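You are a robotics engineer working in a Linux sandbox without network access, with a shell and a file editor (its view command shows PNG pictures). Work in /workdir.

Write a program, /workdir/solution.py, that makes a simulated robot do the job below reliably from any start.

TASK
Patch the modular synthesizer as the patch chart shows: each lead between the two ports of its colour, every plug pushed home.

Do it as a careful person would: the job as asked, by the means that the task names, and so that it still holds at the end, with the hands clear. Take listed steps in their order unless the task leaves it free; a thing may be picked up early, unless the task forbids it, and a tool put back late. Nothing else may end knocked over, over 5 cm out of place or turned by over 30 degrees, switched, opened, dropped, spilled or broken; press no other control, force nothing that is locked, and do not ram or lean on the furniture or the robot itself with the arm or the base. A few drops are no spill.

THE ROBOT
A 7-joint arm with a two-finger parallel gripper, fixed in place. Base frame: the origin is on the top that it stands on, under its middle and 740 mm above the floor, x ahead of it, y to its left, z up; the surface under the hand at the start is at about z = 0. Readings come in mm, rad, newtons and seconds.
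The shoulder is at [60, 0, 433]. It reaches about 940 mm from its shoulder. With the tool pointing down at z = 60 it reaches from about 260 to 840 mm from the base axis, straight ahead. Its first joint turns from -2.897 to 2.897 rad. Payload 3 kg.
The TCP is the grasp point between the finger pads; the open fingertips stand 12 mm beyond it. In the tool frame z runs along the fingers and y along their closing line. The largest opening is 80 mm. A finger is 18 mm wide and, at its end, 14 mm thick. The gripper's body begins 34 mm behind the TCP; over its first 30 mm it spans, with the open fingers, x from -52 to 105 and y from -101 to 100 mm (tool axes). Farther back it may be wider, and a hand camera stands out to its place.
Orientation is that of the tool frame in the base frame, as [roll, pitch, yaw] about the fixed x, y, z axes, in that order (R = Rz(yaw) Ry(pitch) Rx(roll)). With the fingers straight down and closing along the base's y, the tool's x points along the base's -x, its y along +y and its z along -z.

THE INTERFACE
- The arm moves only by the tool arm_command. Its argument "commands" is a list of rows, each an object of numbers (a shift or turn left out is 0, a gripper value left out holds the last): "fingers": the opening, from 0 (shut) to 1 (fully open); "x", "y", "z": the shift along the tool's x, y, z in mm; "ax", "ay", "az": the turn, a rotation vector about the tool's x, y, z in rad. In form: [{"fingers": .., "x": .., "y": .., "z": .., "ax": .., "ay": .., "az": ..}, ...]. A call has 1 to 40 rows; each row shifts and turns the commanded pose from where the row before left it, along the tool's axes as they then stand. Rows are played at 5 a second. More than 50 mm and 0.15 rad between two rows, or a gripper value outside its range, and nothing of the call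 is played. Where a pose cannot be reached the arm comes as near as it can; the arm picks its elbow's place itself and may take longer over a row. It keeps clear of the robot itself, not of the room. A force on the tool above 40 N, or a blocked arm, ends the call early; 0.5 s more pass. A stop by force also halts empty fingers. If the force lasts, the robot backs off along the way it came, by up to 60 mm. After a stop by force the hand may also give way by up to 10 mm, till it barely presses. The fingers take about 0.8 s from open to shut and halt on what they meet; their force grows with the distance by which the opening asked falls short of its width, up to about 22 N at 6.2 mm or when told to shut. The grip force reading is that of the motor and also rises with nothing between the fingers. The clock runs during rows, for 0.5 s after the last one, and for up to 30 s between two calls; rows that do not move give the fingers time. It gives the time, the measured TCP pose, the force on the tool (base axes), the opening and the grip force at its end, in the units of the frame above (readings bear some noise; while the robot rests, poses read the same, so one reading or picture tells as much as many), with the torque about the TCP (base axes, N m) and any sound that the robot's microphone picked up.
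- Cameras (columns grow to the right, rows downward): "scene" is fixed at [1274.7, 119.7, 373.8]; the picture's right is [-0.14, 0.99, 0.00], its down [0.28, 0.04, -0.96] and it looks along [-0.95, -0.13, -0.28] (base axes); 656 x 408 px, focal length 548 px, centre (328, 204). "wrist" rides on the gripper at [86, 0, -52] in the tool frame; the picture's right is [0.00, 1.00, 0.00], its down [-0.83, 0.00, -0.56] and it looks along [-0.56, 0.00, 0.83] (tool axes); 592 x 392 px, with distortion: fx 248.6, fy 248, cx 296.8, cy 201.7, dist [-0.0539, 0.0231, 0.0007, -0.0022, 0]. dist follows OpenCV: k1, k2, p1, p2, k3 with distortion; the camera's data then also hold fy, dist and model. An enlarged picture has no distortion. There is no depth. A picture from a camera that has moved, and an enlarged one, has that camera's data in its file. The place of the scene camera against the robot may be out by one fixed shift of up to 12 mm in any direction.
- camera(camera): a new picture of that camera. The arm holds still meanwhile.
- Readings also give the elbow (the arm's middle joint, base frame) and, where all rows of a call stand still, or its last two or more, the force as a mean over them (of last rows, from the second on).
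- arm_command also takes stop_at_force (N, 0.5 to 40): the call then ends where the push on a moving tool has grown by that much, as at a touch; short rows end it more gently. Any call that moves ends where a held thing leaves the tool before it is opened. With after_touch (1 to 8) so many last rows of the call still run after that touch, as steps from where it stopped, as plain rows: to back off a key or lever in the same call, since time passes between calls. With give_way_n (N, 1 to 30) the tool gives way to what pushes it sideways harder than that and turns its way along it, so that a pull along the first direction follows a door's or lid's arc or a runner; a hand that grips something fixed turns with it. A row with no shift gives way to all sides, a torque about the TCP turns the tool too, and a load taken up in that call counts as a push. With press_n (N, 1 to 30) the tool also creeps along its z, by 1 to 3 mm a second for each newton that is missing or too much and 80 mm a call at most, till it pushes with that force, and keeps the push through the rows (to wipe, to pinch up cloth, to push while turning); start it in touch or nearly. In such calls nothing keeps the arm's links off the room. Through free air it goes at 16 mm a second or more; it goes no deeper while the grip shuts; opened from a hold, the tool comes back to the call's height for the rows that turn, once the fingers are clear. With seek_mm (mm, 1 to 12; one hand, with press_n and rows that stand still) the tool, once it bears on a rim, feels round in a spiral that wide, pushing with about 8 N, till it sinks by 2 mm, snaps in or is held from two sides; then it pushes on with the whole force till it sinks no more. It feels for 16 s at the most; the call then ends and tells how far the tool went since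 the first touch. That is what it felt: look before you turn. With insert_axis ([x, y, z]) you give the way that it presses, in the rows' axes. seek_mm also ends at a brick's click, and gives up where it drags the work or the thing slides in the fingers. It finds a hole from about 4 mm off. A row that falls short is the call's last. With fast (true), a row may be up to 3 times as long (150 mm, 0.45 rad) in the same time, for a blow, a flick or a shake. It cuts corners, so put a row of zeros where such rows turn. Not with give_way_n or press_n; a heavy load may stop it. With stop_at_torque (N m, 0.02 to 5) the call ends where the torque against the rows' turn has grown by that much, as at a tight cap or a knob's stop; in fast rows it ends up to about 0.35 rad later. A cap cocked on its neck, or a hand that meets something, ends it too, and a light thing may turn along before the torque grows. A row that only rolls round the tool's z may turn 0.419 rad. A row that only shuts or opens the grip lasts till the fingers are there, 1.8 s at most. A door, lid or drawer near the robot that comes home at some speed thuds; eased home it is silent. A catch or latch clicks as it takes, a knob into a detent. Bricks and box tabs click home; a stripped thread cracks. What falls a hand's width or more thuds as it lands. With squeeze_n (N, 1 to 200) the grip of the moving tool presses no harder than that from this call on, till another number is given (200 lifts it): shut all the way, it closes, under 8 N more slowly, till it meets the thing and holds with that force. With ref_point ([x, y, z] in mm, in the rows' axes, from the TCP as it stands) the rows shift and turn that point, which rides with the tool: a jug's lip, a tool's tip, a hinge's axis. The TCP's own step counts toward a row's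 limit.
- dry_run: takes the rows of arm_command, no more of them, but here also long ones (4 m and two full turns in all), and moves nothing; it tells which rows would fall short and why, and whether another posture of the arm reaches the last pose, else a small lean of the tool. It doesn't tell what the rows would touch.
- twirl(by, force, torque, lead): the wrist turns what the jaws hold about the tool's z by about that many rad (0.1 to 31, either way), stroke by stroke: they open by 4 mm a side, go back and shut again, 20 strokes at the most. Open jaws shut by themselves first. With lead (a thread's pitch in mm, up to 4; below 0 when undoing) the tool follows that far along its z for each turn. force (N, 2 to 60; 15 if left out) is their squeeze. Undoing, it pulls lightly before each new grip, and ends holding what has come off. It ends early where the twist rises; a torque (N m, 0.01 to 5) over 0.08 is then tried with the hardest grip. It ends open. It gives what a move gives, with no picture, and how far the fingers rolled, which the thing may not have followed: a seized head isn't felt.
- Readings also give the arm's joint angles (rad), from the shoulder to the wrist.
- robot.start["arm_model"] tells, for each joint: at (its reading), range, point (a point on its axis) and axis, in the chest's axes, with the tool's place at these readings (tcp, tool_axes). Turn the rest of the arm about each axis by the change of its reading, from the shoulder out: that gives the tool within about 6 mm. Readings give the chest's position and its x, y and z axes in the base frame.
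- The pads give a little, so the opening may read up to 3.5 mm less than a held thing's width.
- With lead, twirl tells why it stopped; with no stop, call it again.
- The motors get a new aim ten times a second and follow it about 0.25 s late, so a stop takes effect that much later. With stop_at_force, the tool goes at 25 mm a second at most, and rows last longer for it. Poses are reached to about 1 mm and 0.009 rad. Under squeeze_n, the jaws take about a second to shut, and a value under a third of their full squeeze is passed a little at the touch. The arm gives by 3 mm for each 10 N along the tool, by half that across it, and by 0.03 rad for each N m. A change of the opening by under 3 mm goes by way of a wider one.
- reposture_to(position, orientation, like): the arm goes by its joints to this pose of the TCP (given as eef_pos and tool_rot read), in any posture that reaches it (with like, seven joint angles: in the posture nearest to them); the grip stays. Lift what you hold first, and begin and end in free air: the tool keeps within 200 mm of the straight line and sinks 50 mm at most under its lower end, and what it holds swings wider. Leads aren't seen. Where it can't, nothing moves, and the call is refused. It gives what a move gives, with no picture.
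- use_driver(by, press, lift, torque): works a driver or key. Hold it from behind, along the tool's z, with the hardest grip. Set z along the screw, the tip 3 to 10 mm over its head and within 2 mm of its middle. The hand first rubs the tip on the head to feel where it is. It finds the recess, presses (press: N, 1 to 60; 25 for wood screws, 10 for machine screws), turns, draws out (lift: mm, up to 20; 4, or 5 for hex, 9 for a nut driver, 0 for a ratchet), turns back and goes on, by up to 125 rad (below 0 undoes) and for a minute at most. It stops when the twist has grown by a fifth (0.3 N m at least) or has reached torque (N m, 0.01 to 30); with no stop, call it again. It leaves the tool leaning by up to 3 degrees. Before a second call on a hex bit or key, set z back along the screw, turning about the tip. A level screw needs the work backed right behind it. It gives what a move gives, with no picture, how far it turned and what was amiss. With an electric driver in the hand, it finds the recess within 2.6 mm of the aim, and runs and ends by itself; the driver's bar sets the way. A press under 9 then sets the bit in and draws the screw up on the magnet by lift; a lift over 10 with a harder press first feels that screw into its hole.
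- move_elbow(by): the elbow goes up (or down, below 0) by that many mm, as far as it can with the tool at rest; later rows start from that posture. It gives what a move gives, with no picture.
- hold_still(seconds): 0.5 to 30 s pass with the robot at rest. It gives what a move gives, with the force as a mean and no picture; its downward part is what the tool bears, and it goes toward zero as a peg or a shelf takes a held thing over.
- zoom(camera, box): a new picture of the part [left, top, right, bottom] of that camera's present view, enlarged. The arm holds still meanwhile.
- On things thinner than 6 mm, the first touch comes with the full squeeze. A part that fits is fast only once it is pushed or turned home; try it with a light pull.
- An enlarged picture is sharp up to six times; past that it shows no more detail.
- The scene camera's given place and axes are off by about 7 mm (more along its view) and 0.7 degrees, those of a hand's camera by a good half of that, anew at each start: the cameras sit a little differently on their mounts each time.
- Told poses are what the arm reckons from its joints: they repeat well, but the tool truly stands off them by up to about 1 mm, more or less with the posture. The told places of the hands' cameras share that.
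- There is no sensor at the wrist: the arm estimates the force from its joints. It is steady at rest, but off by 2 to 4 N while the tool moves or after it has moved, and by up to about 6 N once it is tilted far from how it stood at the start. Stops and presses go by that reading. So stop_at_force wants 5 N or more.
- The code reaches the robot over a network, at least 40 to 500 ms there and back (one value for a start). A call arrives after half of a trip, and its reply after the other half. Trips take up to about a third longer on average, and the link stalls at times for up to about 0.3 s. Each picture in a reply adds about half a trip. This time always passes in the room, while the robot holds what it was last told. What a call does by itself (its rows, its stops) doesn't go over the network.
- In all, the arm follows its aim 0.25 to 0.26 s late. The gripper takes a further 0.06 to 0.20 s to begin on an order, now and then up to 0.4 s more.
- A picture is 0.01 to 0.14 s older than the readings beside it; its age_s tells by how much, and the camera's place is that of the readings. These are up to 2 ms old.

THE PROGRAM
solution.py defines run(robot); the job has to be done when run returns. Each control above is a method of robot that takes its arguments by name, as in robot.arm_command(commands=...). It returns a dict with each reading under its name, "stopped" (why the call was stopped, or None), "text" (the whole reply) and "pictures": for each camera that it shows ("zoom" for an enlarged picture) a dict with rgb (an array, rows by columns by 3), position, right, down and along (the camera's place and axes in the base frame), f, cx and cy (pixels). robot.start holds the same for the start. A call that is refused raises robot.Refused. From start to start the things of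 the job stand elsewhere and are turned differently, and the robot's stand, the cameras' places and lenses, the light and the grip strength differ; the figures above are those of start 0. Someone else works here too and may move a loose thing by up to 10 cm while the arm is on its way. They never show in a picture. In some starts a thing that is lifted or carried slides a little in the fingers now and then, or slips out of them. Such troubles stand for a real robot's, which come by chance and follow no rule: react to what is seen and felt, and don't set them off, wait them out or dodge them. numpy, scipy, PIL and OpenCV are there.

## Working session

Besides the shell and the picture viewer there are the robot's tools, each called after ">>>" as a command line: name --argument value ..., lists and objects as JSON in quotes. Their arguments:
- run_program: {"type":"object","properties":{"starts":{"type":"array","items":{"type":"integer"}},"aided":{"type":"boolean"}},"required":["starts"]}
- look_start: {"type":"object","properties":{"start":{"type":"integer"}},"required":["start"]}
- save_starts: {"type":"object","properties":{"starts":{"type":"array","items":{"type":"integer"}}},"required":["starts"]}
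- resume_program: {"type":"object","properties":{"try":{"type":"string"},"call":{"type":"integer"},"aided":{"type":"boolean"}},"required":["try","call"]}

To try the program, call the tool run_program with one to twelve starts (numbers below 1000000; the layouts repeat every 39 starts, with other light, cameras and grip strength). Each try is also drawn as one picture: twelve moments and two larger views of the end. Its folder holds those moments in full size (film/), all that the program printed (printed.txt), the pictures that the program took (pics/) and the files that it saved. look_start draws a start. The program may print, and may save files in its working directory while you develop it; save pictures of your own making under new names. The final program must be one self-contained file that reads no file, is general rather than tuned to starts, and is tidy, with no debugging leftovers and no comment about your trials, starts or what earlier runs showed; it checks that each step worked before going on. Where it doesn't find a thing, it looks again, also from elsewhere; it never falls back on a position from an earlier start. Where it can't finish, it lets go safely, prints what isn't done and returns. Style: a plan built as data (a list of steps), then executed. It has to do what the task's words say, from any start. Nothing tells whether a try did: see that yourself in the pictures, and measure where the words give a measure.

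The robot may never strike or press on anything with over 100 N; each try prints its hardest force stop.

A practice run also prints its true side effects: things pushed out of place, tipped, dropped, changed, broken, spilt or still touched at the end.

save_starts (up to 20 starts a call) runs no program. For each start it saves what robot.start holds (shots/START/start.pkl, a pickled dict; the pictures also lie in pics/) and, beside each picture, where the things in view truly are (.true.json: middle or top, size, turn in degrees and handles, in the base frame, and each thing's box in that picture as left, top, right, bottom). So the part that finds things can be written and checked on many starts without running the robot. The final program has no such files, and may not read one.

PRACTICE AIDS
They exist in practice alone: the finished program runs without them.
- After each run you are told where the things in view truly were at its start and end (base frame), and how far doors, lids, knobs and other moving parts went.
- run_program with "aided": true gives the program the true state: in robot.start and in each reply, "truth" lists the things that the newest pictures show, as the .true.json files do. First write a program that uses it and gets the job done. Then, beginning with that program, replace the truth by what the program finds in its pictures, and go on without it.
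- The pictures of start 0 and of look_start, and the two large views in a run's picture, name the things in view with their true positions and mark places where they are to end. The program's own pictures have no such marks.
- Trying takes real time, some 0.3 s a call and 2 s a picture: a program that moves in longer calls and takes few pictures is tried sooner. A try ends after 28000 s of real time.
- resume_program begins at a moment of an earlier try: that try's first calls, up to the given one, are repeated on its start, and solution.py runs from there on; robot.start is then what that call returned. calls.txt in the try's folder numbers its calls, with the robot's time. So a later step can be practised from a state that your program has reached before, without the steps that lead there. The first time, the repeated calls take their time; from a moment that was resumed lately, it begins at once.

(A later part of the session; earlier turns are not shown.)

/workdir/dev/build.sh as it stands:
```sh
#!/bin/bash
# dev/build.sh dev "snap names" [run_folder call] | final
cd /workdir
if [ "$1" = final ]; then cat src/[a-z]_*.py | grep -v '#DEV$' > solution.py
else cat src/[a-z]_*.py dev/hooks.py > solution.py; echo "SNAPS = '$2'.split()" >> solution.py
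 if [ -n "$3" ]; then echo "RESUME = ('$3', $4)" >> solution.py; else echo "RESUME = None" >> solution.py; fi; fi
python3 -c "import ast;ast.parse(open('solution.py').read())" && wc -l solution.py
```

```bash
cd /workdir; cat src/e_plan.py
```

```text
# ---------------------------------------------------------------- room for the hand

def box_surface(low, high, spacing):
    ticks = [np.linspace(a, b, int(np.ceil((b - a) / spacing)) + 1) for a, b in zip(low, high)]
    points = np.array(list(itertools.product(*ticks)))
    return points[(np.isclose(points, low) | np.isclose(points, high)).any(1)]


def box_distance(points, low, high):
    low, high = np.asarray(low), np.asarray(high)
    beyond = [np.maximum(low[..., k] - points[..., k], points[..., k] - high[..., k]) for k in range(3)]
    return np.sqrt(sum(np.maximum(b, 0) ** 2 for b in beyond)) + np.minimum(np.max(beyond, axis=0), 0)


def from_hands(points, hands, boxes):
    """For each pose of the hand, how far each point is from the nearest of these boxes on it."""
    local = np.array([hand.local(points) for hand in hands], np.float32)
    return np.min([box_distance(local, low, high) for low, high in boxes.astype(np.float32)], axis=0)


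def brushing(cable, hands):
    """For each pose: about how many of the cable's points the hand touches or has between its fingers."""
    return np.clip(1 - from_hands(cable, hands, SPAN_BOXES) / 7, 0, 1.5).sum(1)


def beads(spots, height, radius):
    """Upright rods as balls: rows of x, y, z and radius."""
    return np.reshape([[*(spot + UP * z), radius] for spot in spots for z in np.linspace(0, height, 6)], (-1, 4))


BODY_POINTS = np.vstack([box_surface(low, high, 14 if high[2] > -100 else 45) for low, high in BODY_BOXES])
FINGER_POINTS = np.vstack([box_surface(low, high, 9) for low, high in FINGER_BOXES])


class Room:
    """What the hand and the arm have to keep clear of: blocks and rigid balls, and, if they can, cables."""

    def __init__(self, bench, panel, chart, floor, filled=(), cables=()):
        self.bench, self.panel, base = bench, panel, Pose(np.zeros(3), np.eye(3))
        self.blocks = [(base, [-2000, -2000, -100], [2000, 2000, floor]), *((base, low, high) for low, high in STAND_BOXES)]
        self.blocks += [block for block in ((panel, CASE_LOW, CASE_HIGH), (bench, SHELF_LOW, SHELF_HIGH), (chart, CARD_LOW, CARD_HIGH))
                        if block[0]]
        self.cables = np.vstack([np.zeros((0, 3)), *cables])
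        if panel:
            self.jacks = [panel.place(jack_spot(port)) for port in filled]
            self.balls = np.vstack([beads(panel.place(knob_spots()), KNOB_HEIGHT - 6, KNOB_RADIUS),
                                    beads(self.jacks, BODY_LENGTH, BARREL_RADIUS)])

    def gaps(self, points):
        """The distance of each point from the nearest block."""
        return np.min([box_distance(frame.local(points), low, high) for frame, low, high in self.blocks], axis=0)

    def settled(self, plug):
        """The plug resting on what lies under it, if it was measured to do nearly that."""
        radii = np.array([TIP_RADIUS, BARREL_RADIUS, BARREL_RADIUS]) * np.linalg.norm(plug.axis[:2])
        gap = self.gaps(plug.front - np.outer([-TIP_LENGTH, 0, BARREL_LENGTH], plug.axis) - np.outer(radii, UP)).min()
        return Plug(plug.front - UP * gap, plug.axis) if -4 < gap < 2.5 else plug

    def crowding(self, hands):
        """For each pose: 0 with ample room, more as it gets tight, infinite where the hand would touch a rigid thing."""
        fingers, body = (np.minimum(self.gaps(np.array([hand.place(points) for hand in hands])).min(1),
                                    (from_hands(self.balls[:, :3], hands, boxes) - self.balls[:, 3]).min(1))
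                         for points, boxes in ((FINGER_POINTS, FINGER_BOXES), (BODY_POINTS, BODY_BOXES)))
        cost = excess(14 - body, 5) + excess(5 - fingers, 5) + brushing(self.cables, hands) / 14
        return np.where((fingers > 0.5) & (body > 2), cost, np.inf)

    def crowding_along(self, path):
        return self.crowding([pose for pose in poses_along(path, 40) if pose.at[2] < 290] or path[-1:]).max()

    def snagging(self, tips):
        """The cost of an upright plug's tip going through these places, where it might hook a cable or pin it down."""
        swept = np.vstack([np.linspace(start, end, 12) for start, end in zip(tips, tips[1:])])
        near = self.cables[np.linalg.norm(self.cables - tips[-1], axis=1) < 130]
        return np.clip(1.5 - distances(near, swept + UP * TIP_LENGTH / 2).min(1) / 10, 0, 1).sum() / 1.5


# ---------------------------------------------------------------- grips and routes

Grip = namedtuple("Grip", "cost plug hand held")
Route = namedtuple("Route", "grip side descent lift carry leaving")

# Angles in degrees between plug and fingers, with their costs. Above 0 the tip points to the camera's side.
SLANTS = {36: 0.4, 40: 0.1, 43: 0, 48: 0.1, 54: 0.4, 60: 1, -45: 3, -54: 2.7, -62: 2.4, -72: 2, -84: 2}
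# Angles in degrees from the synthesizer's front at which a lead's free end may be laid, with their costs.
TRAILS = {0: 0, -15: 0.3, 15: 0.3, -30: 0.8, 30: 0.8, -45: 1.8, 45: 1.8, -60: 3, 60: 3, -80: 5}
# Heights of the tip as it arrives above the jack, with their costs: over the cables, or under them.
ARRIVALS = {25: 0, 7: 0.6, 70: 0.8}


def held_plug(slant, depth):
    """A plug in the tool frame, at `slant` to the fingers, whose corner reaches `depth` past its axis."""
    axis = np.array([np.sin(abs(slant)), np.cos(slant)])
    point = FINGER_CORNER * [-1, 1] - depth * np.array([-axis[1], axis[0]])
    enters, leaves = (-FINGER_CORNER[0] - point[0]) / axis[0], np.min((FINGER_CORNER - point) / axis)
    x, z = point + axis * ((enters + leaves) / 2 + GRIP_SPOT)
    return Plug(np.array([x * np.sign(slant), 0, z]), np.array([np.sin(slant), 0, np.cos(slant)]))


def hand_holding(held, plug, side):
    """The hand pose at which `held` coincides with `plug`, the hand leaning out to `side` of it."""
    return Pose(plug.front, axes_from(plug.axis, side)) @ Pose(held.front, axes_from(held.axis, -UP)).inverse()


def hand_over(held, spot, side):
    """The hand pose at which the held plug stands upright with its tip at the spot."""
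    return hand_holding(held, Plug(spot + UP * TIP_LENGTH, -UP), side)


def before(hand, by):
    """The pose on the way down to a grip."""
    return hand.shifted(unit(UP - hand.axes[:, 2]) * by)


def grips_for(plug, cable, room, neighbours):
    """Ways to take hold of a loose plug: rolled round it, or askew, so that the pads turn it as they shut.

    A hand that pushes the plug's own cable moves the plug, so that costs as much as touching other leads.
    """
    upper, spot = unit(UP - plug.axis * plug.axis[2] + 1e-6), plug.front - plug.axis * GRIP_SPOT
    if abs(plug.axis[2]) > 0.8:
        stances = [(roll, 0, 0) for roll in range(-180, 180, 20)]
    else:
        stances = [(roll, skew, (roll / 40) ** 2 + (skew / 14) ** 2) for roll in (0, -12, 12, -25, 25) for skew in (0, -12, 12, -22, 22)]
    cables = np.vstack([cable[np.linalg.norm(cable - spot, axis=1) > 28], room.cables[np.linalg.norm(room.cables - spot, axis=1) < 50]])
    barrels = np.reshape([other.front - other.axis * back for other in neighbours for back in range(2, 30, 5)], (-1, 3))
    depths, grips = np.array([10.5, 9, 7, 5.2, 4.2, 3.4]), []
    for (slant, penalty), (roll, skew, awkwardness) in itertools.product(SLANTS.items(), stances):
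        axis = turn(upper * np.radians(skew)) @ plug.axis
        helds = [held_plug(np.radians(slant), depth) for depth in depths]
        hands = [hand_holding(held, Plug(spot + axis * GRIP_SPOT, axis), turn(axis * np.radians(roll)) @ upper) for held in helds]
        costs = room.crowding(hands) + (depths[0] - depths) / 5
        best = np.argmin(costs)
        descent = [before(hands[best], by) for by in (0, 12, 25, 45)]
        if from_hands(barrels, descent, SPAN_BOXES).min(initial=99) > BARREL_RADIUS - 2:
            grips.append(Grip(costs[best] + penalty + awkwardness + brushing(cables, descent).max(), plug, hands[best], helds[best]))
    return [grip for grip in grips if np.isfinite(grip.cost)]


def swing_between(start, goal):
    return wrapped(heading_of(goal) - heading_of(start))


def arrivals(start, jack, direction, room):
    """The tip's last places on its way from `start`, coming in from that direction, with their costs."""
    for height, cost in ARRIVALS.items():
        tips = [jack + direction * 65 + UP * (height + 20), jack + direction * 30 + UP * (height + 3), jack + UP * height]
        yield cost + room.snagging([start, *tips, jack]), tips


def free_carries(held, jack, side, room):
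    """Paths for a lead's first plug: set the hanging end down, then draw the plug to above the jack."""
    for (angle, cost), reach, swing in itertools.product(TRAILS.items(), (205, 170), (0, -0.6, 0.6, -1.2, 1.2)):
        trail, first_side = turn(UP * np.radians(angle)) @ -room.panel.axes[:, 1], turn(UP * swing) @ side
        if max(trail @ side, trail @ first_side) > 0.35 or not 290 < np.linalg.norm((jack + trail * 150)[:2]) < 740:
            continue
        landing = jack + trail * reach
        start = landing + first_side * 55 - UP * (room.gaps(landing + UP * 20) - 20).clip(0, PANEL_HEIGHT - MAT_THICKNESS)
        crossed = distances(room.jacks, np.linspace(jack, landing, 12)).min(1)
        rest = room.panel.local(jack + trail * 135)
        cost += excess(45 - crossed, 22).sum() + (205 - reach) / 60 + abs(swing) * 0.7
        cost += excess(trail @ side + 0.5, 0.4)  # the hand pushes the cable away from its own side
        cost += excess(MAT_FRONT + 45 - room.bench.local([landing, start])[:, 1].min(), 25)
        cost += excess(70 - box_distance(rest, CASE_LOW, CASE_HIGH), 15) if rest[1] < CASE_LOW[1] + 20 or abs(rest[0]) > 150 else 0
        for extra, tips in arrivals(start + UP * 120, jack, unit((start - jack) * [1, 1, 0]), room):
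            sides = [turn(UP * swing * share) @ side for share in (1, 1, 0.3, 0.1, 0)]
            yield cost + extra, list(zip([start + UP * 180, start + UP * 120, *tips], sides))


def tethered_carries(grip, jack, side, room, anchor):
    """Paths for a lead's second plug, within the cable's reach of the first."""
    forwards, start = -room.panel.axes[:, 1], tip_of(grip.plug)
    for swing, out, height in itertools.product((0, -0.9, 0.9), (0, 60), (50, 130)):
        direction = turn(UP * swing) @ side
        stage = jack + direction * 85 + forwards * out + UP * height
        span = np.linalg.norm(stage + UP * TIP_LENGTH - anchor)
        cost = abs(swing) / 3 + out / 100 + height / 200 + excess(span - 0.8 * CABLE_LENGTH, 15)
        cost += room.snagging([start + UP * 35, (start + stage) / 2 + UP * height / 2, stage])
        for extra, tips in arrivals(stage, jack, direction, room):
            yield cost + extra, [(tip, side) for tip in (stage, *tips)]


def ways_out(hand, room):
    """From a thing that was let go to a hub, with their costs; the hand turns only once it is above the leads."""
    back = hand.shifted(-hand.axes[:, 2] * 45)
    clears = ((0, hand.shifted(-hand.axes[:, 2] * 100)), (0.2, back.shifted(UP * 40)))
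    ways = [(cost + extra, [back, clear, clear.at_height(max(clear.at[2], ABOVE_LEADS)), hub])
            for (cost, hub), (extra, clear) in itertools.product(hubs_for(hand), clears)]
    return [(cost + room.crowding_along(way), way) for cost, way in ways]


def ways_in(hand, room):
    """From a hub down to a grip, with their costs; the last pose but one is for a last look at the plug."""
    near = before(hand, 70)
    ways = [(cost, [hub, Pose(near.at, between(near, hub).axes).at_height(max(near.at[2] + 20, 220)), near, hand])
            for cost, hub in hubs_for(hand)]
    return [(cost + room.crowding_along(way[:3]), way) for cost, way in ways]


class Planner:
    """A best-first search for the way to grip a plug and bring it to the jack.

    `anchor` is the jack of the lead's other end, if that is in; routes that are like the `failed` ones cost more.
    Each stage checks one more part of a route and yields what may follow, with the least that it can cost.
    The arm's joints are followed outwards from the seated plug, for each posture that reaches it.
    """

    def __init__(self, linkage, room, jack, anchor, failed):
        self.linkage, self.room, self.jack, self.anchor, self.failed = linkage, room, jack, anchor, failed
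        self.sides = [turn(UP * angle) @ room.panel.axes[:, 1] for angle in np.radians(np.arange(0, 360, 10))]
        self.slants, self.crowdings, self.stances = set(), {}, {}

    def best_route(self, grips):
        order, queue = itertools.count(), []
        likeness = [sum(np.exp(-np.linalg.norm(grip.hand.axes - route.grip.hand.axes) / 0.5) for route in self.failed) for grip in grips]
        found = [(grip.cost + 5 * like, partial(self.take, grip.cost + 5 * like, grip)) for grip, like in zip(grips, likeness)]
        for count in range(2500):
            for cost, stage in found:
                if np.isfinite(cost):
                    heapq.heappush(queue, (cost, next(order), stage))
            if not queue:
                break
            cost, _, stage = heapq.heappop(queue)
            if isinstance(stage, Route):
                trace("route", "slant %.0f" % np.degrees(np.arctan2(stage.grip.held.axis[0], stage.grip.held.axis[2])), "skew %.0f" % np.degrees(stage.grip.plug.axis @ stage.grip.hand.axes[:, 1]), "lean %.0f" % np.degrees(wrapped(azimuth(stage.side) - azimuth(self.room.panel.axes[:, 1]))), "cost %.1f grip %.1f" % (cost, stage.grip.cost), "n", count, "via", *[((p.place(tip_of(stage.grip.held)) - self.jack) @ self.room.panel.axes).round() for p in (stage.carry[-4], stage.carry[-2])])  #DEV
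                return stage
            found = stage()
        trace("route none", count, len(grips))  #DEV
        return None

    def strains(self, postures, path):
        track = self.linkage.follow(postures, path)
        return self.linkage.strain(track, self.room), track[-1]

    def take(self, cost, grip):
        """Check the way to the grip. A first plug needs only the best grip of each slant."""
        if tuple(grip.held.axis) in self.slants:
            return
        postures = self.linkage.postures(grip.hand)
        if len(postures):
            ways = [(extra + self.strains(postures, way[::-1])[0].min(), way) for extra, way in ways_in(grip.hand, self.room)]
            extra, descent = min(ways, key=lambda item: item[0])
            yield cost + extra, partial(self.lean, cost + extra, grip, descent)

    def lean(self, cost, grip, descent):
        """Choose the side that the hand leans to at the jack."""
        slant = tuple(grip.held.axis)
        if slant in self.slants:
            return
        if self.anchor is None:
            self.slants.add(slant)
        hands = [hand_over(grip.held, self.jack - UP * TIP_LENGTH, side) for side in self.sides]
        if tuple(grip.held.front) not in self.crowdings:
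            self.crowdings[tuple(grip.held.front)] = self.room.crowding(hands)
        for side, seated, crowding in zip(self.sides, hands, self.crowdings[tuple(grip.held.front)]):
            total = cost + crowding + (swing_between(grip.hand, seated) / (4 if self.anchor is None else 1.2)) ** 2
            total += sum(1.5 * np.exp(-np.linalg.norm(side - route.side) / 0.4) for route in self.failed)
            yield total, partial(self.seat, total, Route(grip, side, descent, [], None, [seated]))

    def seat(self, cost, route):
        """Check the way out from the jack, and choose the carry."""
        (seated,), stance = route.leaving, tuple(np.r_[route.grip.held.axis, route.side])
        if stance not in self.stances:
            postures, ways = self.linkage.postures(seated), ways_out(seated, self.room)
            strains = np.array([extra + self.strains(postures, [seated] + way)[0] for extra, way in ways])
            easy = np.isfinite(strains).any(0)
            self.stances[stance] = postures[easy], strains.min(0)[easy], [ways[k][1] for k in strains.argmin(0)[easy]]
        postures, strains, exits = self.stances[stance]
        if self.anchor is None:
            carries = free_carries(route.grip.held, self.jack, route.side, self.room)
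        else:
            carries = tethered_carries(route.grip, self.jack, route.side, self.room, self.anchor)
        for extra, places in sorted(carries, key=lambda carry: carry[0])[:12] if len(postures) else []:
            costs = cost + extra + strains
            yield costs.min(), partial(self.carry, costs, route, places, postures, exits)

    def carry(self, costs, route, places, postures, exits):
        """Check the carry, and choose the hub that the arm comes from."""
        hand, carry = route.grip.hand, [hand_over(route.grip.held, tip, side) for tip, side in places]
        if self.anchor is not None:
            lifted = hand.shifted(UP * 35 + unit((self.anchor - route.grip.plug.front) * [1, 1, 0] + 1e-6) * 8)
            carry = [lifted, between(lifted, carry[0]).at_height(max(carry[0].at[2], lifted.at[2]))] + carry
        crowding = self.room.crowding_along(carry)
        if not np.isfinite(crowding):
            return
        strains, postures = self.strains(postures, route.leaving + carry[::-1])
        costs = costs + crowding + strains / 2
        if self.anchor is None:
            hub, above = route.descent[:2]
            lift = [hand.shifted(UP * 40), Pose(hand.at, above.axes).at_height(200), hub]
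            starts = [(extra, [hub], route._replace(lift=lift, carry=[hub] + carry)) for extra, hub in hubs_for(carry[0])]
        else:
            starts = [(0, route.descent, route._replace(carry=carry))]
            starts += [(0.5, way, route._replace(carry=carry, descent=way)) for _, way in ways_in(hand, self.room)]
        for extra, way, whole in starts:
            yield costs.min() + extra, partial(self.begin, costs + extra, whole, postures, exits, way + carry[:1])

    def begin(self, costs, route, postures, exits, way):
        costs = costs + self.strains(postures, way[::-1])[0] / 2
        yield costs.min(), route._replace(leaving=route.leaving + exits[np.argmin(costs)])


def lengths_along(cable, start):
    """About how much cable there is from `start` to each of its points."""
    spans = distances(np.vstack([start, cable]), np.vstack([start, cable]))
    lengths = dijkstra(np.where(spans < 28, spans, 0), indices=0)
    return np.where(np.isfinite(lengths), lengths, spans[0])[1:]


def pinches_for(cable, spot, room):
    """The cable's points and hand poses that pinch it there from above, best first: near the spot, with room, where it runs level."""
    pinches = []
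    for k in np.unique(cable // 14, axis=0, return_index=True)[1]:
        piece = cable[np.linalg.norm(cable - cable[k], axis=1) < 14]
        direction = np.linalg.svd(piece - piece.mean(0))[2][0]
        for heading in azimuth(direction) + np.array([0, np.pi]) if distances(room.jacks, cable[k] - UP * 25).min(initial=99) > 35 else []:
            hand = Pose(piece.mean(0), hand_axes(heading, 0))
            hand = hand.shifted(UP * max(FINGER_CORNER[1] + 6 - room.gaps(hand.at + UP * 5), 0))
            pinches.append((room.crowding([hand])[0] + np.linalg.norm(cable[k] - spot) / 30 + 4 * abs(direction[2]), k, hand))
    return [(k, hand) for cost, k, hand in sorted(pinches, key=lambda pinch: pinch[0]) if np.isfinite(cost)]
```

```bash
cd /workdir; cat src/f_job.py; cat dev/hooks.py
```

```text
# ---------------------------------------------------------------- the job

Step = namedtuple("Step", "action arguments")


class Job:
    """What is known of the scene, and the actions that the plan's steps name."""

    def __init__(self, robot):
        self.arm = Arm(robot)
        self.panel = self.pattern = self.chart = self.gains = None
        self.bench = None      # where the panel first stood, square to the mat and the shelf
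        self.biases = [np.zeros(3)]  # by how much the seated plugs seemed to be off their jacks
        self.patch = {}        # colour -> its two ports
        self.filled = {}       # port -> how many pops had been heard when its plug was last known to be home
        self.cables = {}       # colour -> points on that lead, as far as the last look showed it
        self.whereabouts = {}  # colour -> where its loose plugs are expected
        self.failed = defaultdict(list)  # port -> routes that didn't work
        self.fumbles = Counter()         # colour -> how often its plug wasn't caught, as the lead lies now
        self.clearings = Counter()       # port -> how often another lead was to be moved off it
        self.inspected = False           # whether all ports were looked at since a lead was last touched

    def jack(self, port):
        return self.panel.place(jack_spot(port))

    def anchors(self, colour):
        return [self.jack(port) for port in self.patch[colour] if port in self.filled]

    @property
    def backwards(self):
        return azimuth(self.panel.axes[:, 1])

    @property
    def table(self):
        return self.panel.at[2] - PANEL_HEIGHT if self.panel else 0.0

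    def room(self, but=None):
        cables = [points for colour, points in self.cables.items() if colour != but]
        return Room(self.bench, self.panel, self.chart, self.table + MAT_THICKNESS, self.filled, cables)

    def in_free_air(self, points):
        """Which points lie where a lead can be."""
        gaps = Room(self.bench, self.panel, self.chart, self.table).gaps(points)
        return (gaps > 0.5) & (points[..., 2] < self.panel.at[2] + 170) & (self.chart.local(points)[..., 2] > 8)

    # -- looking

    def look_from(self, poses):
        """A view from each of the poses that is in reach; the arm comes and goes by way of a hub."""
        arm, views = self.arm, []
        first, last = (pose if pose.at[2] > HUB_HEIGHT else hub_for(pose, tilted=True) for pose in (poses[0], poses[-1]))
        if not arm.prepare([first, poses[0]], [*poses[1:], last], self.room()):
            return [view for pose in poses for view in self.look_from([pose])] if len(poses) > 1 else []
        for pose in poses:
            arm.move(pose, opening=0)
            views.append(arm.look())
        arm.move(last)
        return views

    def look_at_panel(self, *places):
        """Views from these eyes in the panel's frame, each with its swing and pitch towards the back."""
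        views = self.look_from([self.arm.looking(self.panel.place(eye), self.backwards + swing, pitch) for eye, swing, pitch in places])
        if len(views) < min(len(places), 3):
            raise Setback("too few views are in reach")
        return views

    def look_over(self, *spots):
        """Each colour's silhouettes in views along a zigzag from the first spot to the last; also takes stock."""
        local = self.panel.local(spots)
        y, height, pitch = (max(local[0, 1], -150) - 25, 215, 0.3) if local[0, 1] < -60 else (-20, 275, 0.05)
        xs = np.arange(-400, 400, 10)
        radii = np.linalg.norm(self.panel.place([[[x, y - out, 0] for x in xs] for out in (0, 75, 200)])[..., :2], axis=-1)
        xs = xs[(radii[:2].min(0) > 330) & (radii.max(0) < 740)]
        low = np.clip(local[:, 0].min() - 70, xs.min(), xs.max() - 150)
        high = np.clip(local[:, 0].max() + 70, low + 150, xs.max())
        xs = np.linspace(low, high, max(int(round((high - low) / 85)) + 1, 3))
        xs = xs[::-1] if self.panel.local(self.arm.pose.at)[0] > xs.mean() else xs
        views = self.look_at_panel(*(((x, y - 75 * (k % 2), height + 15 * (k % 2)), 0, pitch + 0.2 * (k % 2)) for k, x in enumerate(xs)))
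        return self.take_stock(views)

    def take_stock(self, views):
        """Note where the panel stands and the cables run, and revise which ports are filled where the views leave no doubt."""
        panel, spots = follow_panel(views, self.panel, self.pattern), [jack_spot(port) for port in PORTS]
        if np.linalg.norm(panel.place(spots) - self.panel.place(spots), axis=1).max() > 1.8:
            trace("MOVED", self.panel.local(panel.at), np.degrees(azimuth(panel.axes[:, 0] @ self.panel.axes)))  #DEV
            self.panel = panel
        silhouettes = {colour: [Silhouette(view, colour, self.gains) for view in views] for colour in self.patch}
        for colour, ports in self.patch.items():
            self.cables[colour] = find_cable(silhouettes[colour], self.in_free_air)
            rises = [rise_in(silhouettes[colour], self.jack(port)) for port in ports]
            if any(r != np.inf for r in rises) or any(p in self.filled for p in ports): trace("rises", colour, *[r if r is None else round(r, 1) for r in rises])  #DEV
            for port, rise in zip(ports, rises):
                if rise is not None:
                    self.revise(colour, port, rise)
        return silhouettes

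    def revise(self, colour, port, rise):
        """A plug pops as it comes out. If nothing was heard, it takes two looks to believe that it is gone."""
        if rise < 1.2:
            self.filled[port] = self.arm.pops
        elif rise > 2.8 and self.filled.get(port, np.inf) < self.arm.pops:
            trace("UNFILLED", colour, port, rise)  #DEV
            del self.filled[port]
            self.whereabouts[colour] = self.jack(port)
        elif rise == np.inf and port in self.filled:
            trace("DOUBT", colour, port)  #DEV
            self.filled[port] = -1

    def loose_end(self, colour):
        """Where the last look showed the free end of a lead that has one plug in, or the middle of any other."""
        cable, anchors = self.cables[colour], self.anchors(colour)
        if len(cable) < 8:
            return self.whereabouts.get(colour, self.panel.place([0, -130, 0]))
        if len(anchors) == 1:
            return cable[np.argmax(lengths_along(cable, anchors[0] + UP * BODY_LENGTH))]
        return np.median(cable, axis=0)

    # -- survey

    def find_panel(self):
        """Find the panel roughly in the pictures at hand, or else by swivelling the hand; then look at it from above."""
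        arm = self.arm
        matches = [match_panel(View(picture)) for picture in arm.robot.start["pictures"].values()]
        arm.move(arm.pose.at_height(max(arm.pose.at[2], HUB_HEIGHT)), opening=0)
        for swing, tilt in ((0, 0), (-0.9, 0.3), (0.9, 0.3), (0, 0.6)):
            if max(score for score, _ in matches) < 0.66:
                pose = Pose(arm.pose.at, hand_axes(azimuth(arm.pose.at) + np.pi + swing, tilt)).at_height(HUB_HEIGHT + 50)
                arm.move(pose)
                matches.append(match_panel(arm.look()))
        score, panel = max(matches, key=lambda match: match[0])
        trace("match", [m[0] for m in matches], panel and panel.at)  #DEV
        if score < 0.55:
            raise Setback("the synthesizer wasn't found")
        self.bench = self.panel = panel
        views = self.look_from([arm.looking(panel.place([0, -40, 330]), azimuth(panel.at) + np.pi)])
        for score, panel in map(match_panel, views):
            trace("match", score, panel and panel.at)  #DEV
            if score > 0.6:
                self.bench = self.panel = panel
        return views

    def survey(self):
        arm = self.arm
        self.bench = self.panel = self.chart = None
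        overhead = self.find_panel()
        ahead = self.look_at_panel(((90, -70, 300), 0.25, 0.65), ((0, -20, 330), 0, 0.75), ((-90, -70, 300), -0.25, 0.65))
        down = self.look_at_panel(((-130, -110, 270), -0.3, 0.15), ((0, -160, 290), 0, 0.15), ((130, -110, 270), 0.3, 0.15), ((0, -60, 290), 0, 0))
        self.panel = align_columns(overhead + down, self.panel)
        for reach in (14, 4):
            self.panel, arm.correction = adjust_panel(overhead + ahead + down, self.panel, arm.correction, reach)
        self.bench, self.gains, self.pattern = self.panel, white_gains(down, self.panel), panel_print(down, self.panel)
        face, readings = find_chart(ahead, self.panel), []
        for view in ahead:
            with contextlib.suppress(Setback):
                readings.append(read_chart(view, face, self.gains))
        if not readings or any(patch != readings[0][0] for patch, _ in readings):
            raise Setback("the chart couldn't be read")
        self.patch, self.chart = readings[0]
        self.take_stock(down)
        self.whereabouts = {colour: self.loose_end(colour) for colour in self.patch}

    # -- one plug

    def search(self, colour, port):
        """The lead's loose plugs, and the views of them: first where they are expected, then all about the synthesizer."""
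        def wanted(points):
            free = [np.linalg.norm(points - anchor - UP * 18, axis=-1) > 22 for anchor in self.anchors(colour)]
            return np.all([self.in_free_air(points), *free], axis=0)

        looked, places = [], [self.panel.place([x, y, 0]) for y in (-130, 0) for x in (0, -170, 170)]
        for _ in range(4):
            looked.append(self.whereabouts[colour])
            silhouettes = self.look_over(looked[-1], self.jack(port))[colour]
            plugs = [] if port in self.filled else [self.room().settled(plug) for plug in find_plugs(silhouettes, wanted)]
            self.whereabouts[colour] = np.mean([middle_of(plug) for plug in plugs], axis=0) if plugs else self.loose_end(colour)
            if plugs or port in self.filled:
                break
            if distances(looked, self.whereabouts[colour]).min() < 40:
                if len(self.cables[colour]) > 25 and len(looked) > 1:
                    break
                self.whereabouts[colour] = places[np.argmax(distances(places, looked).min(1).clip(0, 120))]
        return plugs, silhouettes

    def pick(self, colour, route, silhouettes):
        arm, (_, plug, hand, held) = self.arm, route.grip
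        arm.move(*route.descent[1:-1], opening=OPENING)
        nearest = sorted(silhouettes, key=lambda silhouette: np.linalg.norm(silhouette.view.pose.at - plug.front))[:3]
        closeup = Silhouette(arm.look(), colour, self.gains)
        closer, shares = fit_plug(nearest + [closeup], plug)
        trace("pick", colour, self.panel.local(plug.front), plug.axis @ self.panel.axes, "refit", closer.front - plug.front, shares, "held", held.front)  #DEV
        # The fingers or the cable may hide much of the plug from so near; then its colour has to show where it was.
        shift = np.linalg.norm(closer.front - plug.front)
        in_place = shift < 2 and (closeup.inset(plug.front - np.outer([4, 10, 16, 22], plug.axis)) > 1).sum() >= 3
        if not (shares[-1] > 0.5 and shift < 8 or in_place):
            raise Setback(f"the {colour} plug isn't where it was seen")
        closer = self.room().settled(closer) if shares[-1] > 0.5 else plug
        hand = Pose(closer.front, axes_from(closer.axis, hand.axes[:, 1])) @ Pose(plug.front, axes_from(plug.axis, hand.axes[:, 1])).inverse() @ hand
        arm.move(before(hand, 14), step=25)
        if not arm.feel(hand, force=12, step=5) and not arm.feel(hand, force=10, step=3) and arm.miss(hand) > 2.5:
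            raise Setback(f"something lay in the hand's way to the {colour} plug")
        snapshot(self, "grip")  #DEV
        arm.fingers(0)
        trace("grip", arm.opening, arm.pose.at - hand.at)  #DEV
        if not 8.7 < arm.opening < 12:
            raise Setback(f"the fingers missed the {colour} plug's barrel")

    def check_hold(self, colour):
        if self.arm.opening < 7:
            raise Setback(f"the {colour} plug slipped out of the fingers")

    def measure(self, colour, held, pressed):
        self.check_hold(colour)
        return fit_held(*self.arm.look_between_fingers(held.front - held.axis * 10), held, pressed)

    def insert(self, colour, jack, route, room):
        """Feel for the jack and push the plug in; tells whether it snapped home, if it went in at all.

        Further tries aim nearer and farther, the way that the camera judges worst.
        """
        arm, nominal, side = self.arm, route.grip.held, route.side
        jack = jack + np.median(self.biases, axis=0)
        for attempt, offset in enumerate((-0.4, -0.4, -4.5, 4)):
            (held, _), aim = self.measure(colour, nominal, attempt > 0), jack + side * offset
            if held.axis @ nominal.axis < 0.96 or not np.isfinite(room.crowding([hand_over(held, aim - UP * 8, side)])[0]):
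                raise Setback(f"the {colour} plug has slid too far in the fingers")
            arm.move(hand_over(held, aim + UP * 7, side), step=12)
            arm.move(hand_over(held, aim + UP * 2.5, side), step=8)
            snapshot(self, "aim")  #DEV
            sank, snapped = arm.press_down(11, 4.5)
            if sank and not snapped:
                _, snapped = arm.press_down(18, 1)
            self.check_hold(colour)
            off = arm.pose.place(held.front) - jack
            trace("seek", off @ self.panel.axes, snapped, "bias", np.median(self.biases, axis=0) @ self.panel.axes)  #DEV
            if snapped:
                self.biases.append(np.median(self.biases, axis=0) + (off * [1, 1, 0]).clip(-1.5, 1.5))
                return True
            seen, score = self.measure(colour, nominal, True)
            stands = arm.pose.carry(seen if score > 0.36 else held)  # the case may hide a plug that is half in
            off = stands.front - jack
            trace("stands", off @ self.panel.axes, stands.axis)  #DEV
            if sank and -3 < off[2] < 9.5 and np.linalg.norm(off[:2]) < 6 and stands.axis[2] < -0.97:
                return self.push_again(colour, jack, route, off[2])
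            arm.move(arm.pose.shifted(UP * max(TIP_LENGTH + 9 - off[2], 9)), step=12)
        raise Setback(f"the {colour} plug didn't find its jack")

    def push_again(self, colour, jack, route, rise):
        """Take a new, unstrained grip of a plug that stands about `rise` above home, and push."""
        arm, nominal = self.arm, route.grip.held
        arm.fingers(BARREL_RADIUS * 2 + 7)
        arm.move(hand_over(nominal, jack + UP * (max(rise, 3) - TIP_LENGTH), route.side), step=8)
        arm.fingers(0)
        self.check_hold(colour)
        return arm.press_down(22, 1)[1]

    def put_back(self, route, room, carried):
        """Take a plug that is still in the fingers back to where it lay."""
        arm = self.arm
        arm.fingers(0)
        if arm.opening < 2:
            return
        if route.lift and carried:
            arm.back_along(route.carry)
            if not arm.prepare(route.lift[::-1], [], room):
                return arm.move(*route.carry[1:3], route.carry[2].shifted(-UP * 90), step=20)
        arm.back_along([route.grip.hand.shifted(UP * 4)] + (route.lift or route.carry))

    def bring(self, colour, jack, route, room):
        """Carry the gripped plug to the jack and insert it, or else put it back."""
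        arm, carried = self.arm, False
        try:
            if route.lift:
                arm.move(*route.lift, step=30)
                if not arm.prepare(route.carry + route.leaving[:1], route.leaving[1:], room):
                    raise Setback("the way to the jack is out of reach")
                carried = True
                arm.move(route.carry[1], step=25)
            snapshot(self, "carry")  #DEV
            arm.move(*route.carry[2 if route.lift else 0:], step=18)
            return self.insert(colour, jack, route, room)
        except Setback as setback:  #DEV
            trace("TROUBLE", setback)  #DEV
            snapshot(self, "setback")  #DEV
            self.put_back(route, room, carried)  #DEV
            raise  #DEV
        except Setback:
            self.put_back(route, room, carried)
            raise

    def plug_in(self, colour, port):
        known, self.inspected = set(self.filled), False
        plugs, silhouettes = self.search(colour, port)
        arm, jack = self.arm, self.jack(port)
        if port in self.filled:
            return
        if known - set(self.filled):
            raise Setback("a plug has come out again")
        for other, cable in self.cables.items():
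            if other != colour and (distances(cable, [jack + UP * 3, jack + UP * 10]).min(1) < 9).sum() > 1:
                self.clearings[port] += 1
                if self.clearings[port] % 3 and self.shift_cable(other, jack, backwards=self.clearings[port] % 3 == 2):
                    raise Setback(f"the {other} lead lay over the jack")
        anchor, room, cable = next(iter(self.anchors(colour)), None), self.room(but=colour), self.cables[colour]
        grips = [grip for plug in plugs for grip in grips_for(plug, cable, room, [other for other in plugs if other is not plug])]
        route = Planner(arm.linkage, room, jack, anchor, self.failed[port]).best_route(grips if self.fumbles[colour] < 2 else [])
        if route is None:
            self.fumbles[colour] = 0
            self.shift_cable(colour, self.loose_end(colour))
            raise Setback(f"no {colour} plug lay where it could be taken")
        self.failed[port].append(route)
        ahead = (route.descent, route.lift) if route.lift else (route.descent + route.carry + route.leaving[:1], route.leaving[1:])
        if not arm.prepare(*ahead, room):
            raise Setback("the way to the plug is out of reach")
        self.fumbles[colour] += 1
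        self.pick(colour, route, silhouettes)
        self.fumbles[colour] = 0
        home = self.bring(colour, jack, route, room)
        if route.lift:
            self.whereabouts[colour] = jack + unit((route.carry[2].at - route.side * 55 - jack) * [1, 1, 0]) * 150
        if not home:
            raise Setback(f"the {colour} plug went in without a snap")
        arm.lean_down(2, 2, 0, 0, -4)  # the snap may come just short of the stop
        self.filled[port] = arm.pops
        self.failed[port].pop()
        snapshot(self, "in")  #DEV
        self.withdraw()
        snapshot(self, "done")  #DEV

    def shift_cable(self, colour, spot, backwards=False):
        """Pinch a lead near the spot and move it as far as its slack allows; tells whether the hand found a way to it.

        A patched lead goes up and back or else forwards, and any other to the mat in front.
        """
        arm, room, cable = self.arm, self.room(but=colour), self.cables[colour]
        tops = [anchor + UP * BODY_LENGTH for anchor in self.anchors(colour)]
        slacks = [lengths_along(cable, top) for top in tops]
        x, y, _ = self.panel.local(np.mean(tops or [spot], axis=0))
        patched = [x, y + 70, 110] if backwards else [x, -100, 20]
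        wish = self.panel.place(patched if len(tops) == 2 else [np.clip(x * 0.6, -110, 110), -185, -25])
        for k, hand in pinches_for(cable, spot, room)[:30]:
            goal = wish
            for top, slack in zip(tops, slacks):
                goal = top + (goal - top) * min(0.8 * slack[k] / np.linalg.norm(goal - top), 1)
            swing = wrapped(2 * (self.backwards - heading_of(hand))) / 2 if len(tops) == 1 else 0
            goal = Pose(goal, turn(UP * swing) @ hand.axes)
            height = max(hand.at[2], goal.at[2], self.panel.at[2] + (50 if tops else 110))
            over = between(hand, goal) if tops else goal.shifted(self.panel.axes[:, 1] * 70)
            path = [hub_for(hand), hand.shifted(UP * 40), hand, hand.at_height(height), over.at_height(height), goal]
            if np.isfinite(room.crowding_along(path)) and arm.prepare(path, [hub_for(goal)], room):
                trace("shift", colour, self.panel.local(hand.at), self.panel.local(goal.at), [s[k] for s in slacks])  #DEV
                arm.move(path[1], opening=OPENING)
                arm.feel(hand.shifted(-UP), force=8, step=10)
                arm.fingers(0)
                trace("pinch", arm.opening)  #DEV
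                if arm.opening > 1:
                    arm.feel(*path[3:], force=7)
                    self.whereabouts[colour] = arm.pose.at
                return True
        return False

    def shed_cable(self, attempt, start, room):
        """Give a cable that has caught on the fingers some slack, and step aside from it: each time another way."""
        arm = self.arm
        pull = arm.pose.at - start.at
        slack = arm.pose.shifted(-pull * min(25 / (np.linalg.norm(pull) + 1e-6), 1))
        away, across = level(azimuth(-slack.axes[:, 2])), slack.axes[:, 1]
        steps = [slack.shifted(by) for by in (UP * 45, away * 45, across * 25 + UP * 15, UP * 15 - across * 25)]
        steps = [step for step in steps if np.isfinite(room.crowding_along([slack, step]))] or [slack]
        arm.feel(slack, steps[attempt % len(steps)], force=8)

    def withdraw(self):
        """Let go and rise to a hub. A light pull would drag the synthesizer, so the hand feels its way among the leads."""
        arm, room = self.arm, self.room()
        arm.fingers(OPENING - 5)
        for attempt in range(8):
            start = arm.pose
            if self.chart is None or start.at[2] > HUB_HEIGHT - 20:
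                return
            cost, way = min(((cost + arm.strain(way, room), way) for cost, way in ways_out(start, room)), key=lambda item: item[0])
            trace("  withdraw", attempt, cost)  #DEV
            way = way if np.isfinite(cost) else [before(start, 20), before(start, 20).shifted(UP * 50)]
            with contextlib.suppress(Setback):
                if start.at[2] >= ABOVE_LEADS - 5 and arm.prepare([way[-1] if np.isfinite(cost) else hub_for(start)] * 2, [], room):
                    return
                if not arm.feel(*way[:3], force=max(6, 2 * attempt - 2)):
                    snapshot(self, "snag")  #DEV
                    self.shed_cable(attempt, start, room)
                elif np.isfinite(cost):
                    arm.move(way[-1], step=35)

    def inspect(self):
        """Look at every port from the front and from above; once more if that raises a doubt."""
        known = dict(self.filled)
        self.take_stock(self.look_at_panel(
            ((130, -130, 190), 0.3, 0.55), ((45, -170, 160), 0, 0.75), ((-45, -170, 160), 0, 0.75), ((-130, -130, 190), -0.3, 0.55),
            ((-60, -50, 270), 0, 0.1), ((60, -50, 270), 0, 0.1)))
        self.inspected = all(pops >= known.get(port, 0) for port, pops in self.filled.items())

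    def is_done(self, step):
        if step.action == "plug_in":
            return step.arguments[1] in self.filled
        return self.inspected if step.action == "inspect" else bool(self.patch)


def build_plan(patch):
    """A step for each plug: from right to left along the back row, so that no lead blocks a jack behind it."""
    plan = []
    for colour in sorted(patch, key=lambda colour: max((port.row, port.column) for port in patch[colour]), reverse=True):
        ports = sorted(patch[colour], key=lambda port: (port.row, abs(jack_spot(port)[0])), reverse=True)
        plan += [Step("plug_in", (colour, port)) for port in ports]
    return plan + [Step("inspect", ())]


def execute(job, plan, most_tries):
    """Always go on with the plan's first step that isn't done, or has come undone; gives the steps left undone."""
    tries = Counter()
    while step := next((step for step in plan if not job.is_done(step) and tries[step] < most_tries), None):
        tries[step] += 1
        try:
            checkpoint(job, step)  #DEV
            getattr(job, step.action)(*step.arguments)
        except Setback as setback:
            trace("SETBACK", setback)  #DEV
            snapshot(job, "setback")  #DEV
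            print(f"{step.action}: {setback}")
            job.withdraw()
    return [step for step in plan if not job.is_done(step)]


def run(robot):
    job = Job(robot)
    if execute(job, [Step("survey", ())], 4):
        print("Not done: no lead is patched, as the synthesizer or its chart couldn't be made out.")
        return
    left = execute(job, build_plan(job.patch), 12)
    for step in left:
        print("Not done:", step.action, *step.arguments)
    if not left:
        print("All the leads are patched.")
# ---- development hooks
import time, traceback, pickle, os
np.set_printoptions(precision=2, suppress=True, linewidth=200)
LIMIT, MOST = 1500, 6
_lines = []; _count = [0]; _t0 = time.time(); _calls = [0]
def trace(*a):
    _lines.append(" ".join(str(round(float(x), 3) if isinstance(x, (float, np.floating)) else x) for x in a).replace("array", "").replace("np.float64", ""))
    open("log.txt", "w").write("\n".join(_lines) + "\n")
def snapshot(job, name):
    if name not in SNAPS or job.panel is None: return
    r = job.arm.robot; pic = r.start["pictures"]["scene"]; P = job.panel.place([0, -50, 20]); d = P - pic["position"]; H, W = pic["rgb"].shape[:2]
    z = d @ pic["along"]; u = pic["cx"] + pic["f"] * (d @ pic["right"]) / z; v = pic["cy"] + pic["f"] * (d @ pic["down"]) / z
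    w = min(W, 520 * pic["f"] / z); h = w * H / W; u = np.clip(u, w / 2, W - w / 2); v = np.clip(v, h / 2, H - h / 2)
    im = r.zoom(camera="scene", box=[float(x) for x in (u - w / 2, v - h / 2, u + w / 2, v + h / 2)])["pictures"]["zoom"]["rgb"]
    _count[0] += 1; cv2.imwrite("s%02d_%s.png" % (_count[0], name), im[:, :, ::-1]); trace("snap", _count[0], name)
def _plain(x):
    if isinstance(x, dict): return {_plain(k): _plain(v) for k, v in x.items()}
    if isinstance(x, (Pose, Plug, Port)): return (type(x).__name__, tuple(x))
    if isinstance(x, (list, tuple)): return type(x)(_plain(v) for v in x)
    return x
def _rich(x):
    if isinstance(x, dict): return {_rich(k): _rich(v) for k, v in x.items()}
    if isinstance(x, tuple) and len(x) == 2 and isinstance(x[0], str) and x[0] in ("Pose", "Plug", "Port"): return globals()[x[0]](*x[1])
    if isinstance(x, (list, tuple)): return type(x)(_rich(v) for v in x)
    return x
_steps = []
def checkpoint(job, step):
    _steps.append(step)
    if job.arm.state["clock"] > LIMIT or _steps.count(step) > MOST: raise RuntimeError("dev limit")
    trace("STEP", step.action, *[a if isinstance(a, str) else "%d%s" % (a[0], "FB"[a[1]]) if isinstance(a, Port) else a for a in step.arguments], job.arm.state["clock"], "call", _calls[0])
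    state = {k: v for k, v in vars(job).items() if k not in ("arm", "failed", "fumbles", "clearings")}
    pickle.dump(dict(job=_plain(state), correction=job.arm.correction, state={k: v for k, v in job.arm.state.items() if k != "pictures"}), open("state%04d.pkl" % _calls[0], "wb"))
class Counting:
    def __init__(self, robot, start): self._r, self.start, self.Refused = robot, start, robot.Refused
    def __getattr__(self, name):
        def call(**k):
            try: reply = getattr(self._r, name)(**k)
            finally: _calls[0] += 1
            if "heard" in reply["text"] and "press_n" not in k: trace("HEARD", [l for l in reply["text"].split("\n") if "heard" in l])
            return reply
        return call
_run, _Job = run, Job
def run(robot):
    global Job
    try:
        if RESUME:
            folder, call = RESUME; saved = pickle.load(open("/workdir/runs/%s/state%04d.pkl" % (folder, call), "rb")); _calls[0] = call
            start = pickle.load(open("/workdir/runs/%s/start.pkl" % folder, "rb"))
            def Job(r):
                job = _Job(r); vars(job).update(_rich(saved["job"])); job.arm.correction = saved["correction"]; job.arm.state = saved["state"]
                job.survey = lambda: None
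                return job
        else: start = robot.start
        pickle.dump(dict(start), open("start.pkl", "wb"))
        _run(Counting(robot, start))
    except Exception: trace(traceback.format_exc())
    trace("real time", time.time() - _t0)
```

```bash
cd /workdir; sed -i '/job.survey = lambda/d' dev/hooks.py; dev/build.sh dev "done setback snag" 025_start19 214; cat dev/mock.py | head -70; time python3 dev/mock.py 19 2>&1 | tail -40
```

```text
1747 solution.py
"""offline mock: kinematics + planning only. usage: mock.py starts..."""
exec(open('/workdir/dev/offline.py').read())
VERB=os.environ.get('V')
def trace(*a):
    if a[0]=='  refused': return
    if a[0] in ('route','SETBACK','     try') or VERB: print('   ',*[round(float(x),2) if isinstance(x,(float,np.floating)) else x for x in a])
def snapshot(*a): pass
def checkpoint(*a): pass
PATCH=dict(red=((0,0),(1,0)),orange=((4,1),(5,0)),yellow=((1,1),(3,0)),green=((0,1),(2,0)),blue=((2,1),(4,0)),purple=((3,1),(5,1)))
U=dict(yellow=-220,blue=-132,purple=-44,red=44,green=132,orange=220)
class Fake:
    class Refused(Exception): pass
    def __init__(s,st): s.start=st; s.L=Linkage(st); s.q=np.array([st['joint angles']]); s.t=0; s.n=0; s.w=80; s.worst=9
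    def state(s):
        at,ax,_,_=s.L.forward(s.q); return dict(eef_pos=at[0],tool_rot=Rotation.from_matrix(ax[0]).as_euler('xyz'),stopped=None,text='heard: snap',clock=s.t,gripper_width=9.6,ft_force=[0,0,0],**{'joint angles':s.q[0]})
    def arm_command(s,commands,**o):
        at,ax,_,_=s.L.forward(s.q); p=Pose(at[0],ax[0])
        if 'press_n' in o: p=p.shifted(-UP*16.5); s.t+=4
        for r in commands:
            p=p@Pose(np.array([r.get(k,0) for k in 'xyz']),turn([r.get(k,0) for k in ('ax','ay','az')]))
            for _ in range(2): s.q=s.L.towards(s.q,p)[0]
            s.worst=min(s.worst,s.L.margins(s.q)[0]); s.t+=.2; s.check()
        s.t+=.8; return s.state()
    def check(s):
        _,_,p,d=s.L.forward(s.q); B=s.L.BALLS; balls=B[:,:4]@p[:,[2,3,5,6]]+B[:,4:6]@d[:,[3,5]]; s.shelf=min(getattr(s,'shelf',999),(box_distance(s.panel.local(balls[0]),SHELF_LOW,SHELF_HIGH)-B[:,6]).min())
    def reposture_to(s,position,orientation,like):
        pl=s.L.forward(np.linspace(s.q[0],like,31))[0]; stray=np.linalg.norm(pl-np.linspace(pl[0],pl[-1],31),axis=1).max()
        if stray>110: print(' refused %.0f'%stray,end=''); raise s.Refused()
        s.q=np.array([like]); s.n+=1; s.t+=5; return s.state()
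def bez(P,n=45):
    t=np.linspace(0,1,n)[:,None]; return (1-t)**3*P[0]+3*t*(1-t)**2*P[1]+3*t*t*(1-t)*P[2]+t**3*P[3]
def mock(start,rng):
    st=pickle.load(open('/workdir/shots/%d/start.pkl'%start,'rb')); o,F=layout(start); panel=Pose(o,F); r=Fake(st); r.panel=panel; job=Job(r)
    job.arm.look=lambda:None
    r.check(); print('shelf at start %.0f'%r.shelf); job.arm.move(job.arm.pose.at_height(350)); job.bench=job.panel=panel
    n0=len(job.look_from([job.arm.looking(panel.place([0,-40,330]),azimuth(o)+np.pi)]))
    n1=len(job.look_at_panel(((90, -70, 300), 0.25, 0.65), ((0, -20, 330), 0, 0.75), ((-90, -70, 300), -0.25, 0.65)))
    n2=len(job.look_at_panel(((-130, -110, 270), -0.3, 0.15), ((0, -160, 290), 0, 0.15), ((130, -110, 270), 0.3, 0.15), ((0, -60, 290), 0, 0)))
    print('survey views',n0,n1,n2,'shelf %.0f'%r.shelf); r.shelf=999
    n=F@unit([rng.uniform(-.09,.03),-.86,.5]); job.chart=Pose(panel.place([rng.uniform(45,80),rng.uniform(242,251),160]),axes_from(n,np.cross(UP,n)))
    job.patch={c:tuple(Port(*p) for p in v) for c,v in PATCH.items()}
    job.whereabouts={c:panel.place([u,-140,-42]) for c,u in U.items()}
    loose={}; shapes={}
    def note_cables(views):
        for c,u in U.items():
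            a=job.anchors(c)
            if (c,len(a)) not in shapes:
                if not a:
                    loose[c]=[Plug(panel.place([u+d,-74,-40.5]),F[:,1]) for d in (-22,22)]
                    shapes[c,0]=panel.place(bez(np.array([[u-22,-76,-42],[u-28,-275,-44],[u+28,-275,-44],[u+22,-76,-42]]),60))
                elif len(a)==1:
                    tr=turn(UP*rng.uniform(-.25,.25))@unit((job.whereabouts[c]-a[0])*[1,1,0]); at=a[0]+tr*rng.uniform(125,175); inc=np.radians(rng.uniform(22,42))
                    l=panel.local(at); at[2]=(57 if abs(l[0])<179 and -41<l[1]<83 else 11)+1.5; ax=turn(UP*rng.uniform(-.5,.5))@tr*np.cos(inc)-UP*np.sin(inc)
                    loose[c]=[Plug(at-ax*14,ax)]; shapes[c,1]=bez(np.array([at-ax*14,at-ax*130,a[0]+UP*190+np.cross(UP,tr)*rng.uniform(-70,70),a[0]]))
                else:
                    f=F[:,1]*rng.uniform(-50,70); shapes[c,2]=bez(np.array([a[0],a[0]+UP*150+f,a[1]+UP*150+f,a[1]]))
            job.cables[c]=shapes[c,len(a)]
        if len(views)<3: print('views',len(views))
        return {c:[c] for c in U}
    job.take_stock=note_cables; job.measure=lambda c,h,p:(h,1)
    def pick(colour,route,s): job.arm.move(*route.descent[1:])
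    job.pick=pick
    def shift(c,spot,**k): raise Setback('shift '+c)
    job.shift_cable=shift
    global find_plugs
    find_plugs=lambda s,w:loose[s[0]]
    for step in build_plan(job.patch):
        t=time.time(); r.worst=9; t0=r.t
        if step.arguments: print('%-6s %d%s'%(step.arguments[0],step.arguments[1][0],'FB'[step.arguments[1][1]]),end='')
        try: getattr(job,step.action)(*step.arguments)
== start 19
shelf at start 293
survey views 1 3 4 shelf 176
purple 5B    route slant 40 skew -0 lean 40 cost 5.6 grip 3.0 n 194 via [ -35. -163.   74.] [ -6. -29.  28.]
purple 3B    route slant 48 skew 12 lean -180 cost 2.1 grip 1.0 n 47 via [  0. -85.  50.] [ -0. -30.  28.]
orange 4B    route slant 40 skew -0 lean -40 cost 11.8 grip 3.0 n 237 via [  53. -190.   74.] [  8. -29.  28.]
orange 5F    route slant 54 skew -0 lean 170 cost 4.0 grip 2.5 n 52 via [-15. -84.  50.] [ -5. -30.  28.]
blue   2B    route slant 43 skew -0 lean 140 cost 9.8 grip 1.8 n 176 via [  67. -220.   74.] [  9. -29.  28.]
blue   4F    route slant 54 skew 12 lean -170 cost 3.5 grip 2.0 n 43 via [ 15. -84.  50.] [  5. -30.  28.]
yellow 1B    route slant 43 skew 12 lean -40 cost 12.6 grip 2.6 n 256 via [  35. -163.   74.] [  6. -29.  28.]
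       margin 0.25 cpu 12.3
yellow 3F    route slant -84 skew -0 lean -180 cost 4.3 grip 2.0 n 93 via [  0. -85.  50.] [ -0. -30.  28.]
green  0B    route slant 54 skew -0 lean 20 cost 8.7 grip 2.2 n 282 via [ -39. -145.   74.] [ -8. -29.  28.]
green  2F    route slant 54 skew -12 lean 170 cost 3.8 grip 1.2 n 119 via [-15. -84.  50.] [ -5. -30.  28.]
red    0F    route slant 40 skew -0 lean -120 cost 14.1 grip 3.0 n 235 via [ -48. -173.   74.] [ -8. -29.  73.]
red    1F    route slant -84 skew -0 lean -180 cost 6.9 grip 4.2 n 199 via [  0. -85.  50.] [  0. -30.  28.]
sim time 565 repostures 21 shelf gap 39
real	1m33.074s
user	1m32.411s
sys	0m0.102s
```

>>> resume_program --try "025_start19" --call 214

```text
start 19: the program ran to its end; ended at 1182 s after 356 calls; force stops 0; side effects: none; picture: runs/027_start19/film.png
truly, at the start (base frame, mm): red patch lead middle [546.0, -69.0, 14.0]; red plug middle [525.0, 13.0, 17.0], turned -1.0 degrees; red plug middle [569.0, 12.0, 17.0], turned -1.0 degrees; yellow patch lead middle [282.0, -65.0, 14.0]; yellow plug middle [261.0, 16.0, 17.0], turned -1.0 degrees; yellow plug middle [305.0, 16.0, 17.0], turned -1.0 degrees; green patch lead middle [634.0, -70.0, 14.0]; green plug middle [613.0, 11.0, 17.0], turned -1.0 degrees; green plug middle [657.0, 11.0, 17.0], turned -1.0 degrees; blue patch lead middle [370.0, -66.0, 14.0]; blue plug middle [349.0, 15.0, 17.0], turned -1.0 degrees; blue plug middle [393.0, 14.0, 17.0], turned -1.0 degrees; orange patch lead middle [722.0, -71.0, 14.0]; orange plug middle [701.0, 10.0, 17.0], turned -1.0 degrees; orange plug middle [745.0, 9.0, 17.0], turned -1.0 degrees; purple patch lead middle [458.0, -67.0, 14.0]
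truly, at the end (base frame, mm): red patch lead middle [333.0, 130.0, 83.0]; red plug middle [314.0, 69.0, 20.0], turned -45.0 degrees; red plug middle [367.0, 81.0, 68.0], turned -128.0 degrees; yellow patch lead middle [459.0, 81.0, 101.0]; yellow plug middle [422.0, 118.0, 68.0], turned -7.0 degrees; yellow plug middle [532.0, 79.0, 68.0], turned -168.0 degrees; green patch lead middle [422.0, 77.0, 102.0]; green plug middle [367.0, 119.0, 68.0], turned -11.0 degrees; green plug middle [477.0, 79.0, 68.0], turned 148.0 degrees; blue patch lead middle [539.0, 110.0, 140.0]; blue plug middle [587.0, 78.0, 68.0], turned -164.0 degrees; blue plug middle [477.0, 117.0, 68.0], turned 68.0 degrees; orange patch lead middle [606.0, 84.0, 143.0]; orange plug middle [587.0, 116.0, 68.0], turned 16.0 degrees; orange plug middle [642.0, 77.0, 68.0], turned 7.0 degrees; purple patch lead middle [593.0, 99.0, 117.0]
plug_in: the purple lead lay over the jack
plug_in: the purple lead lay over the jack
plug_in: something lay in the hand's way to the yellow plug
plug_in: the fingers missed the red plug's barrel
plug_in: no red plug lay where it could be taken
plug_in: too few views are in reach
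plug_in: no red plug lay where it could be taken
plug_in: no red plug lay where it could be taken
plug_in: no red plug lay where it could be taken
```

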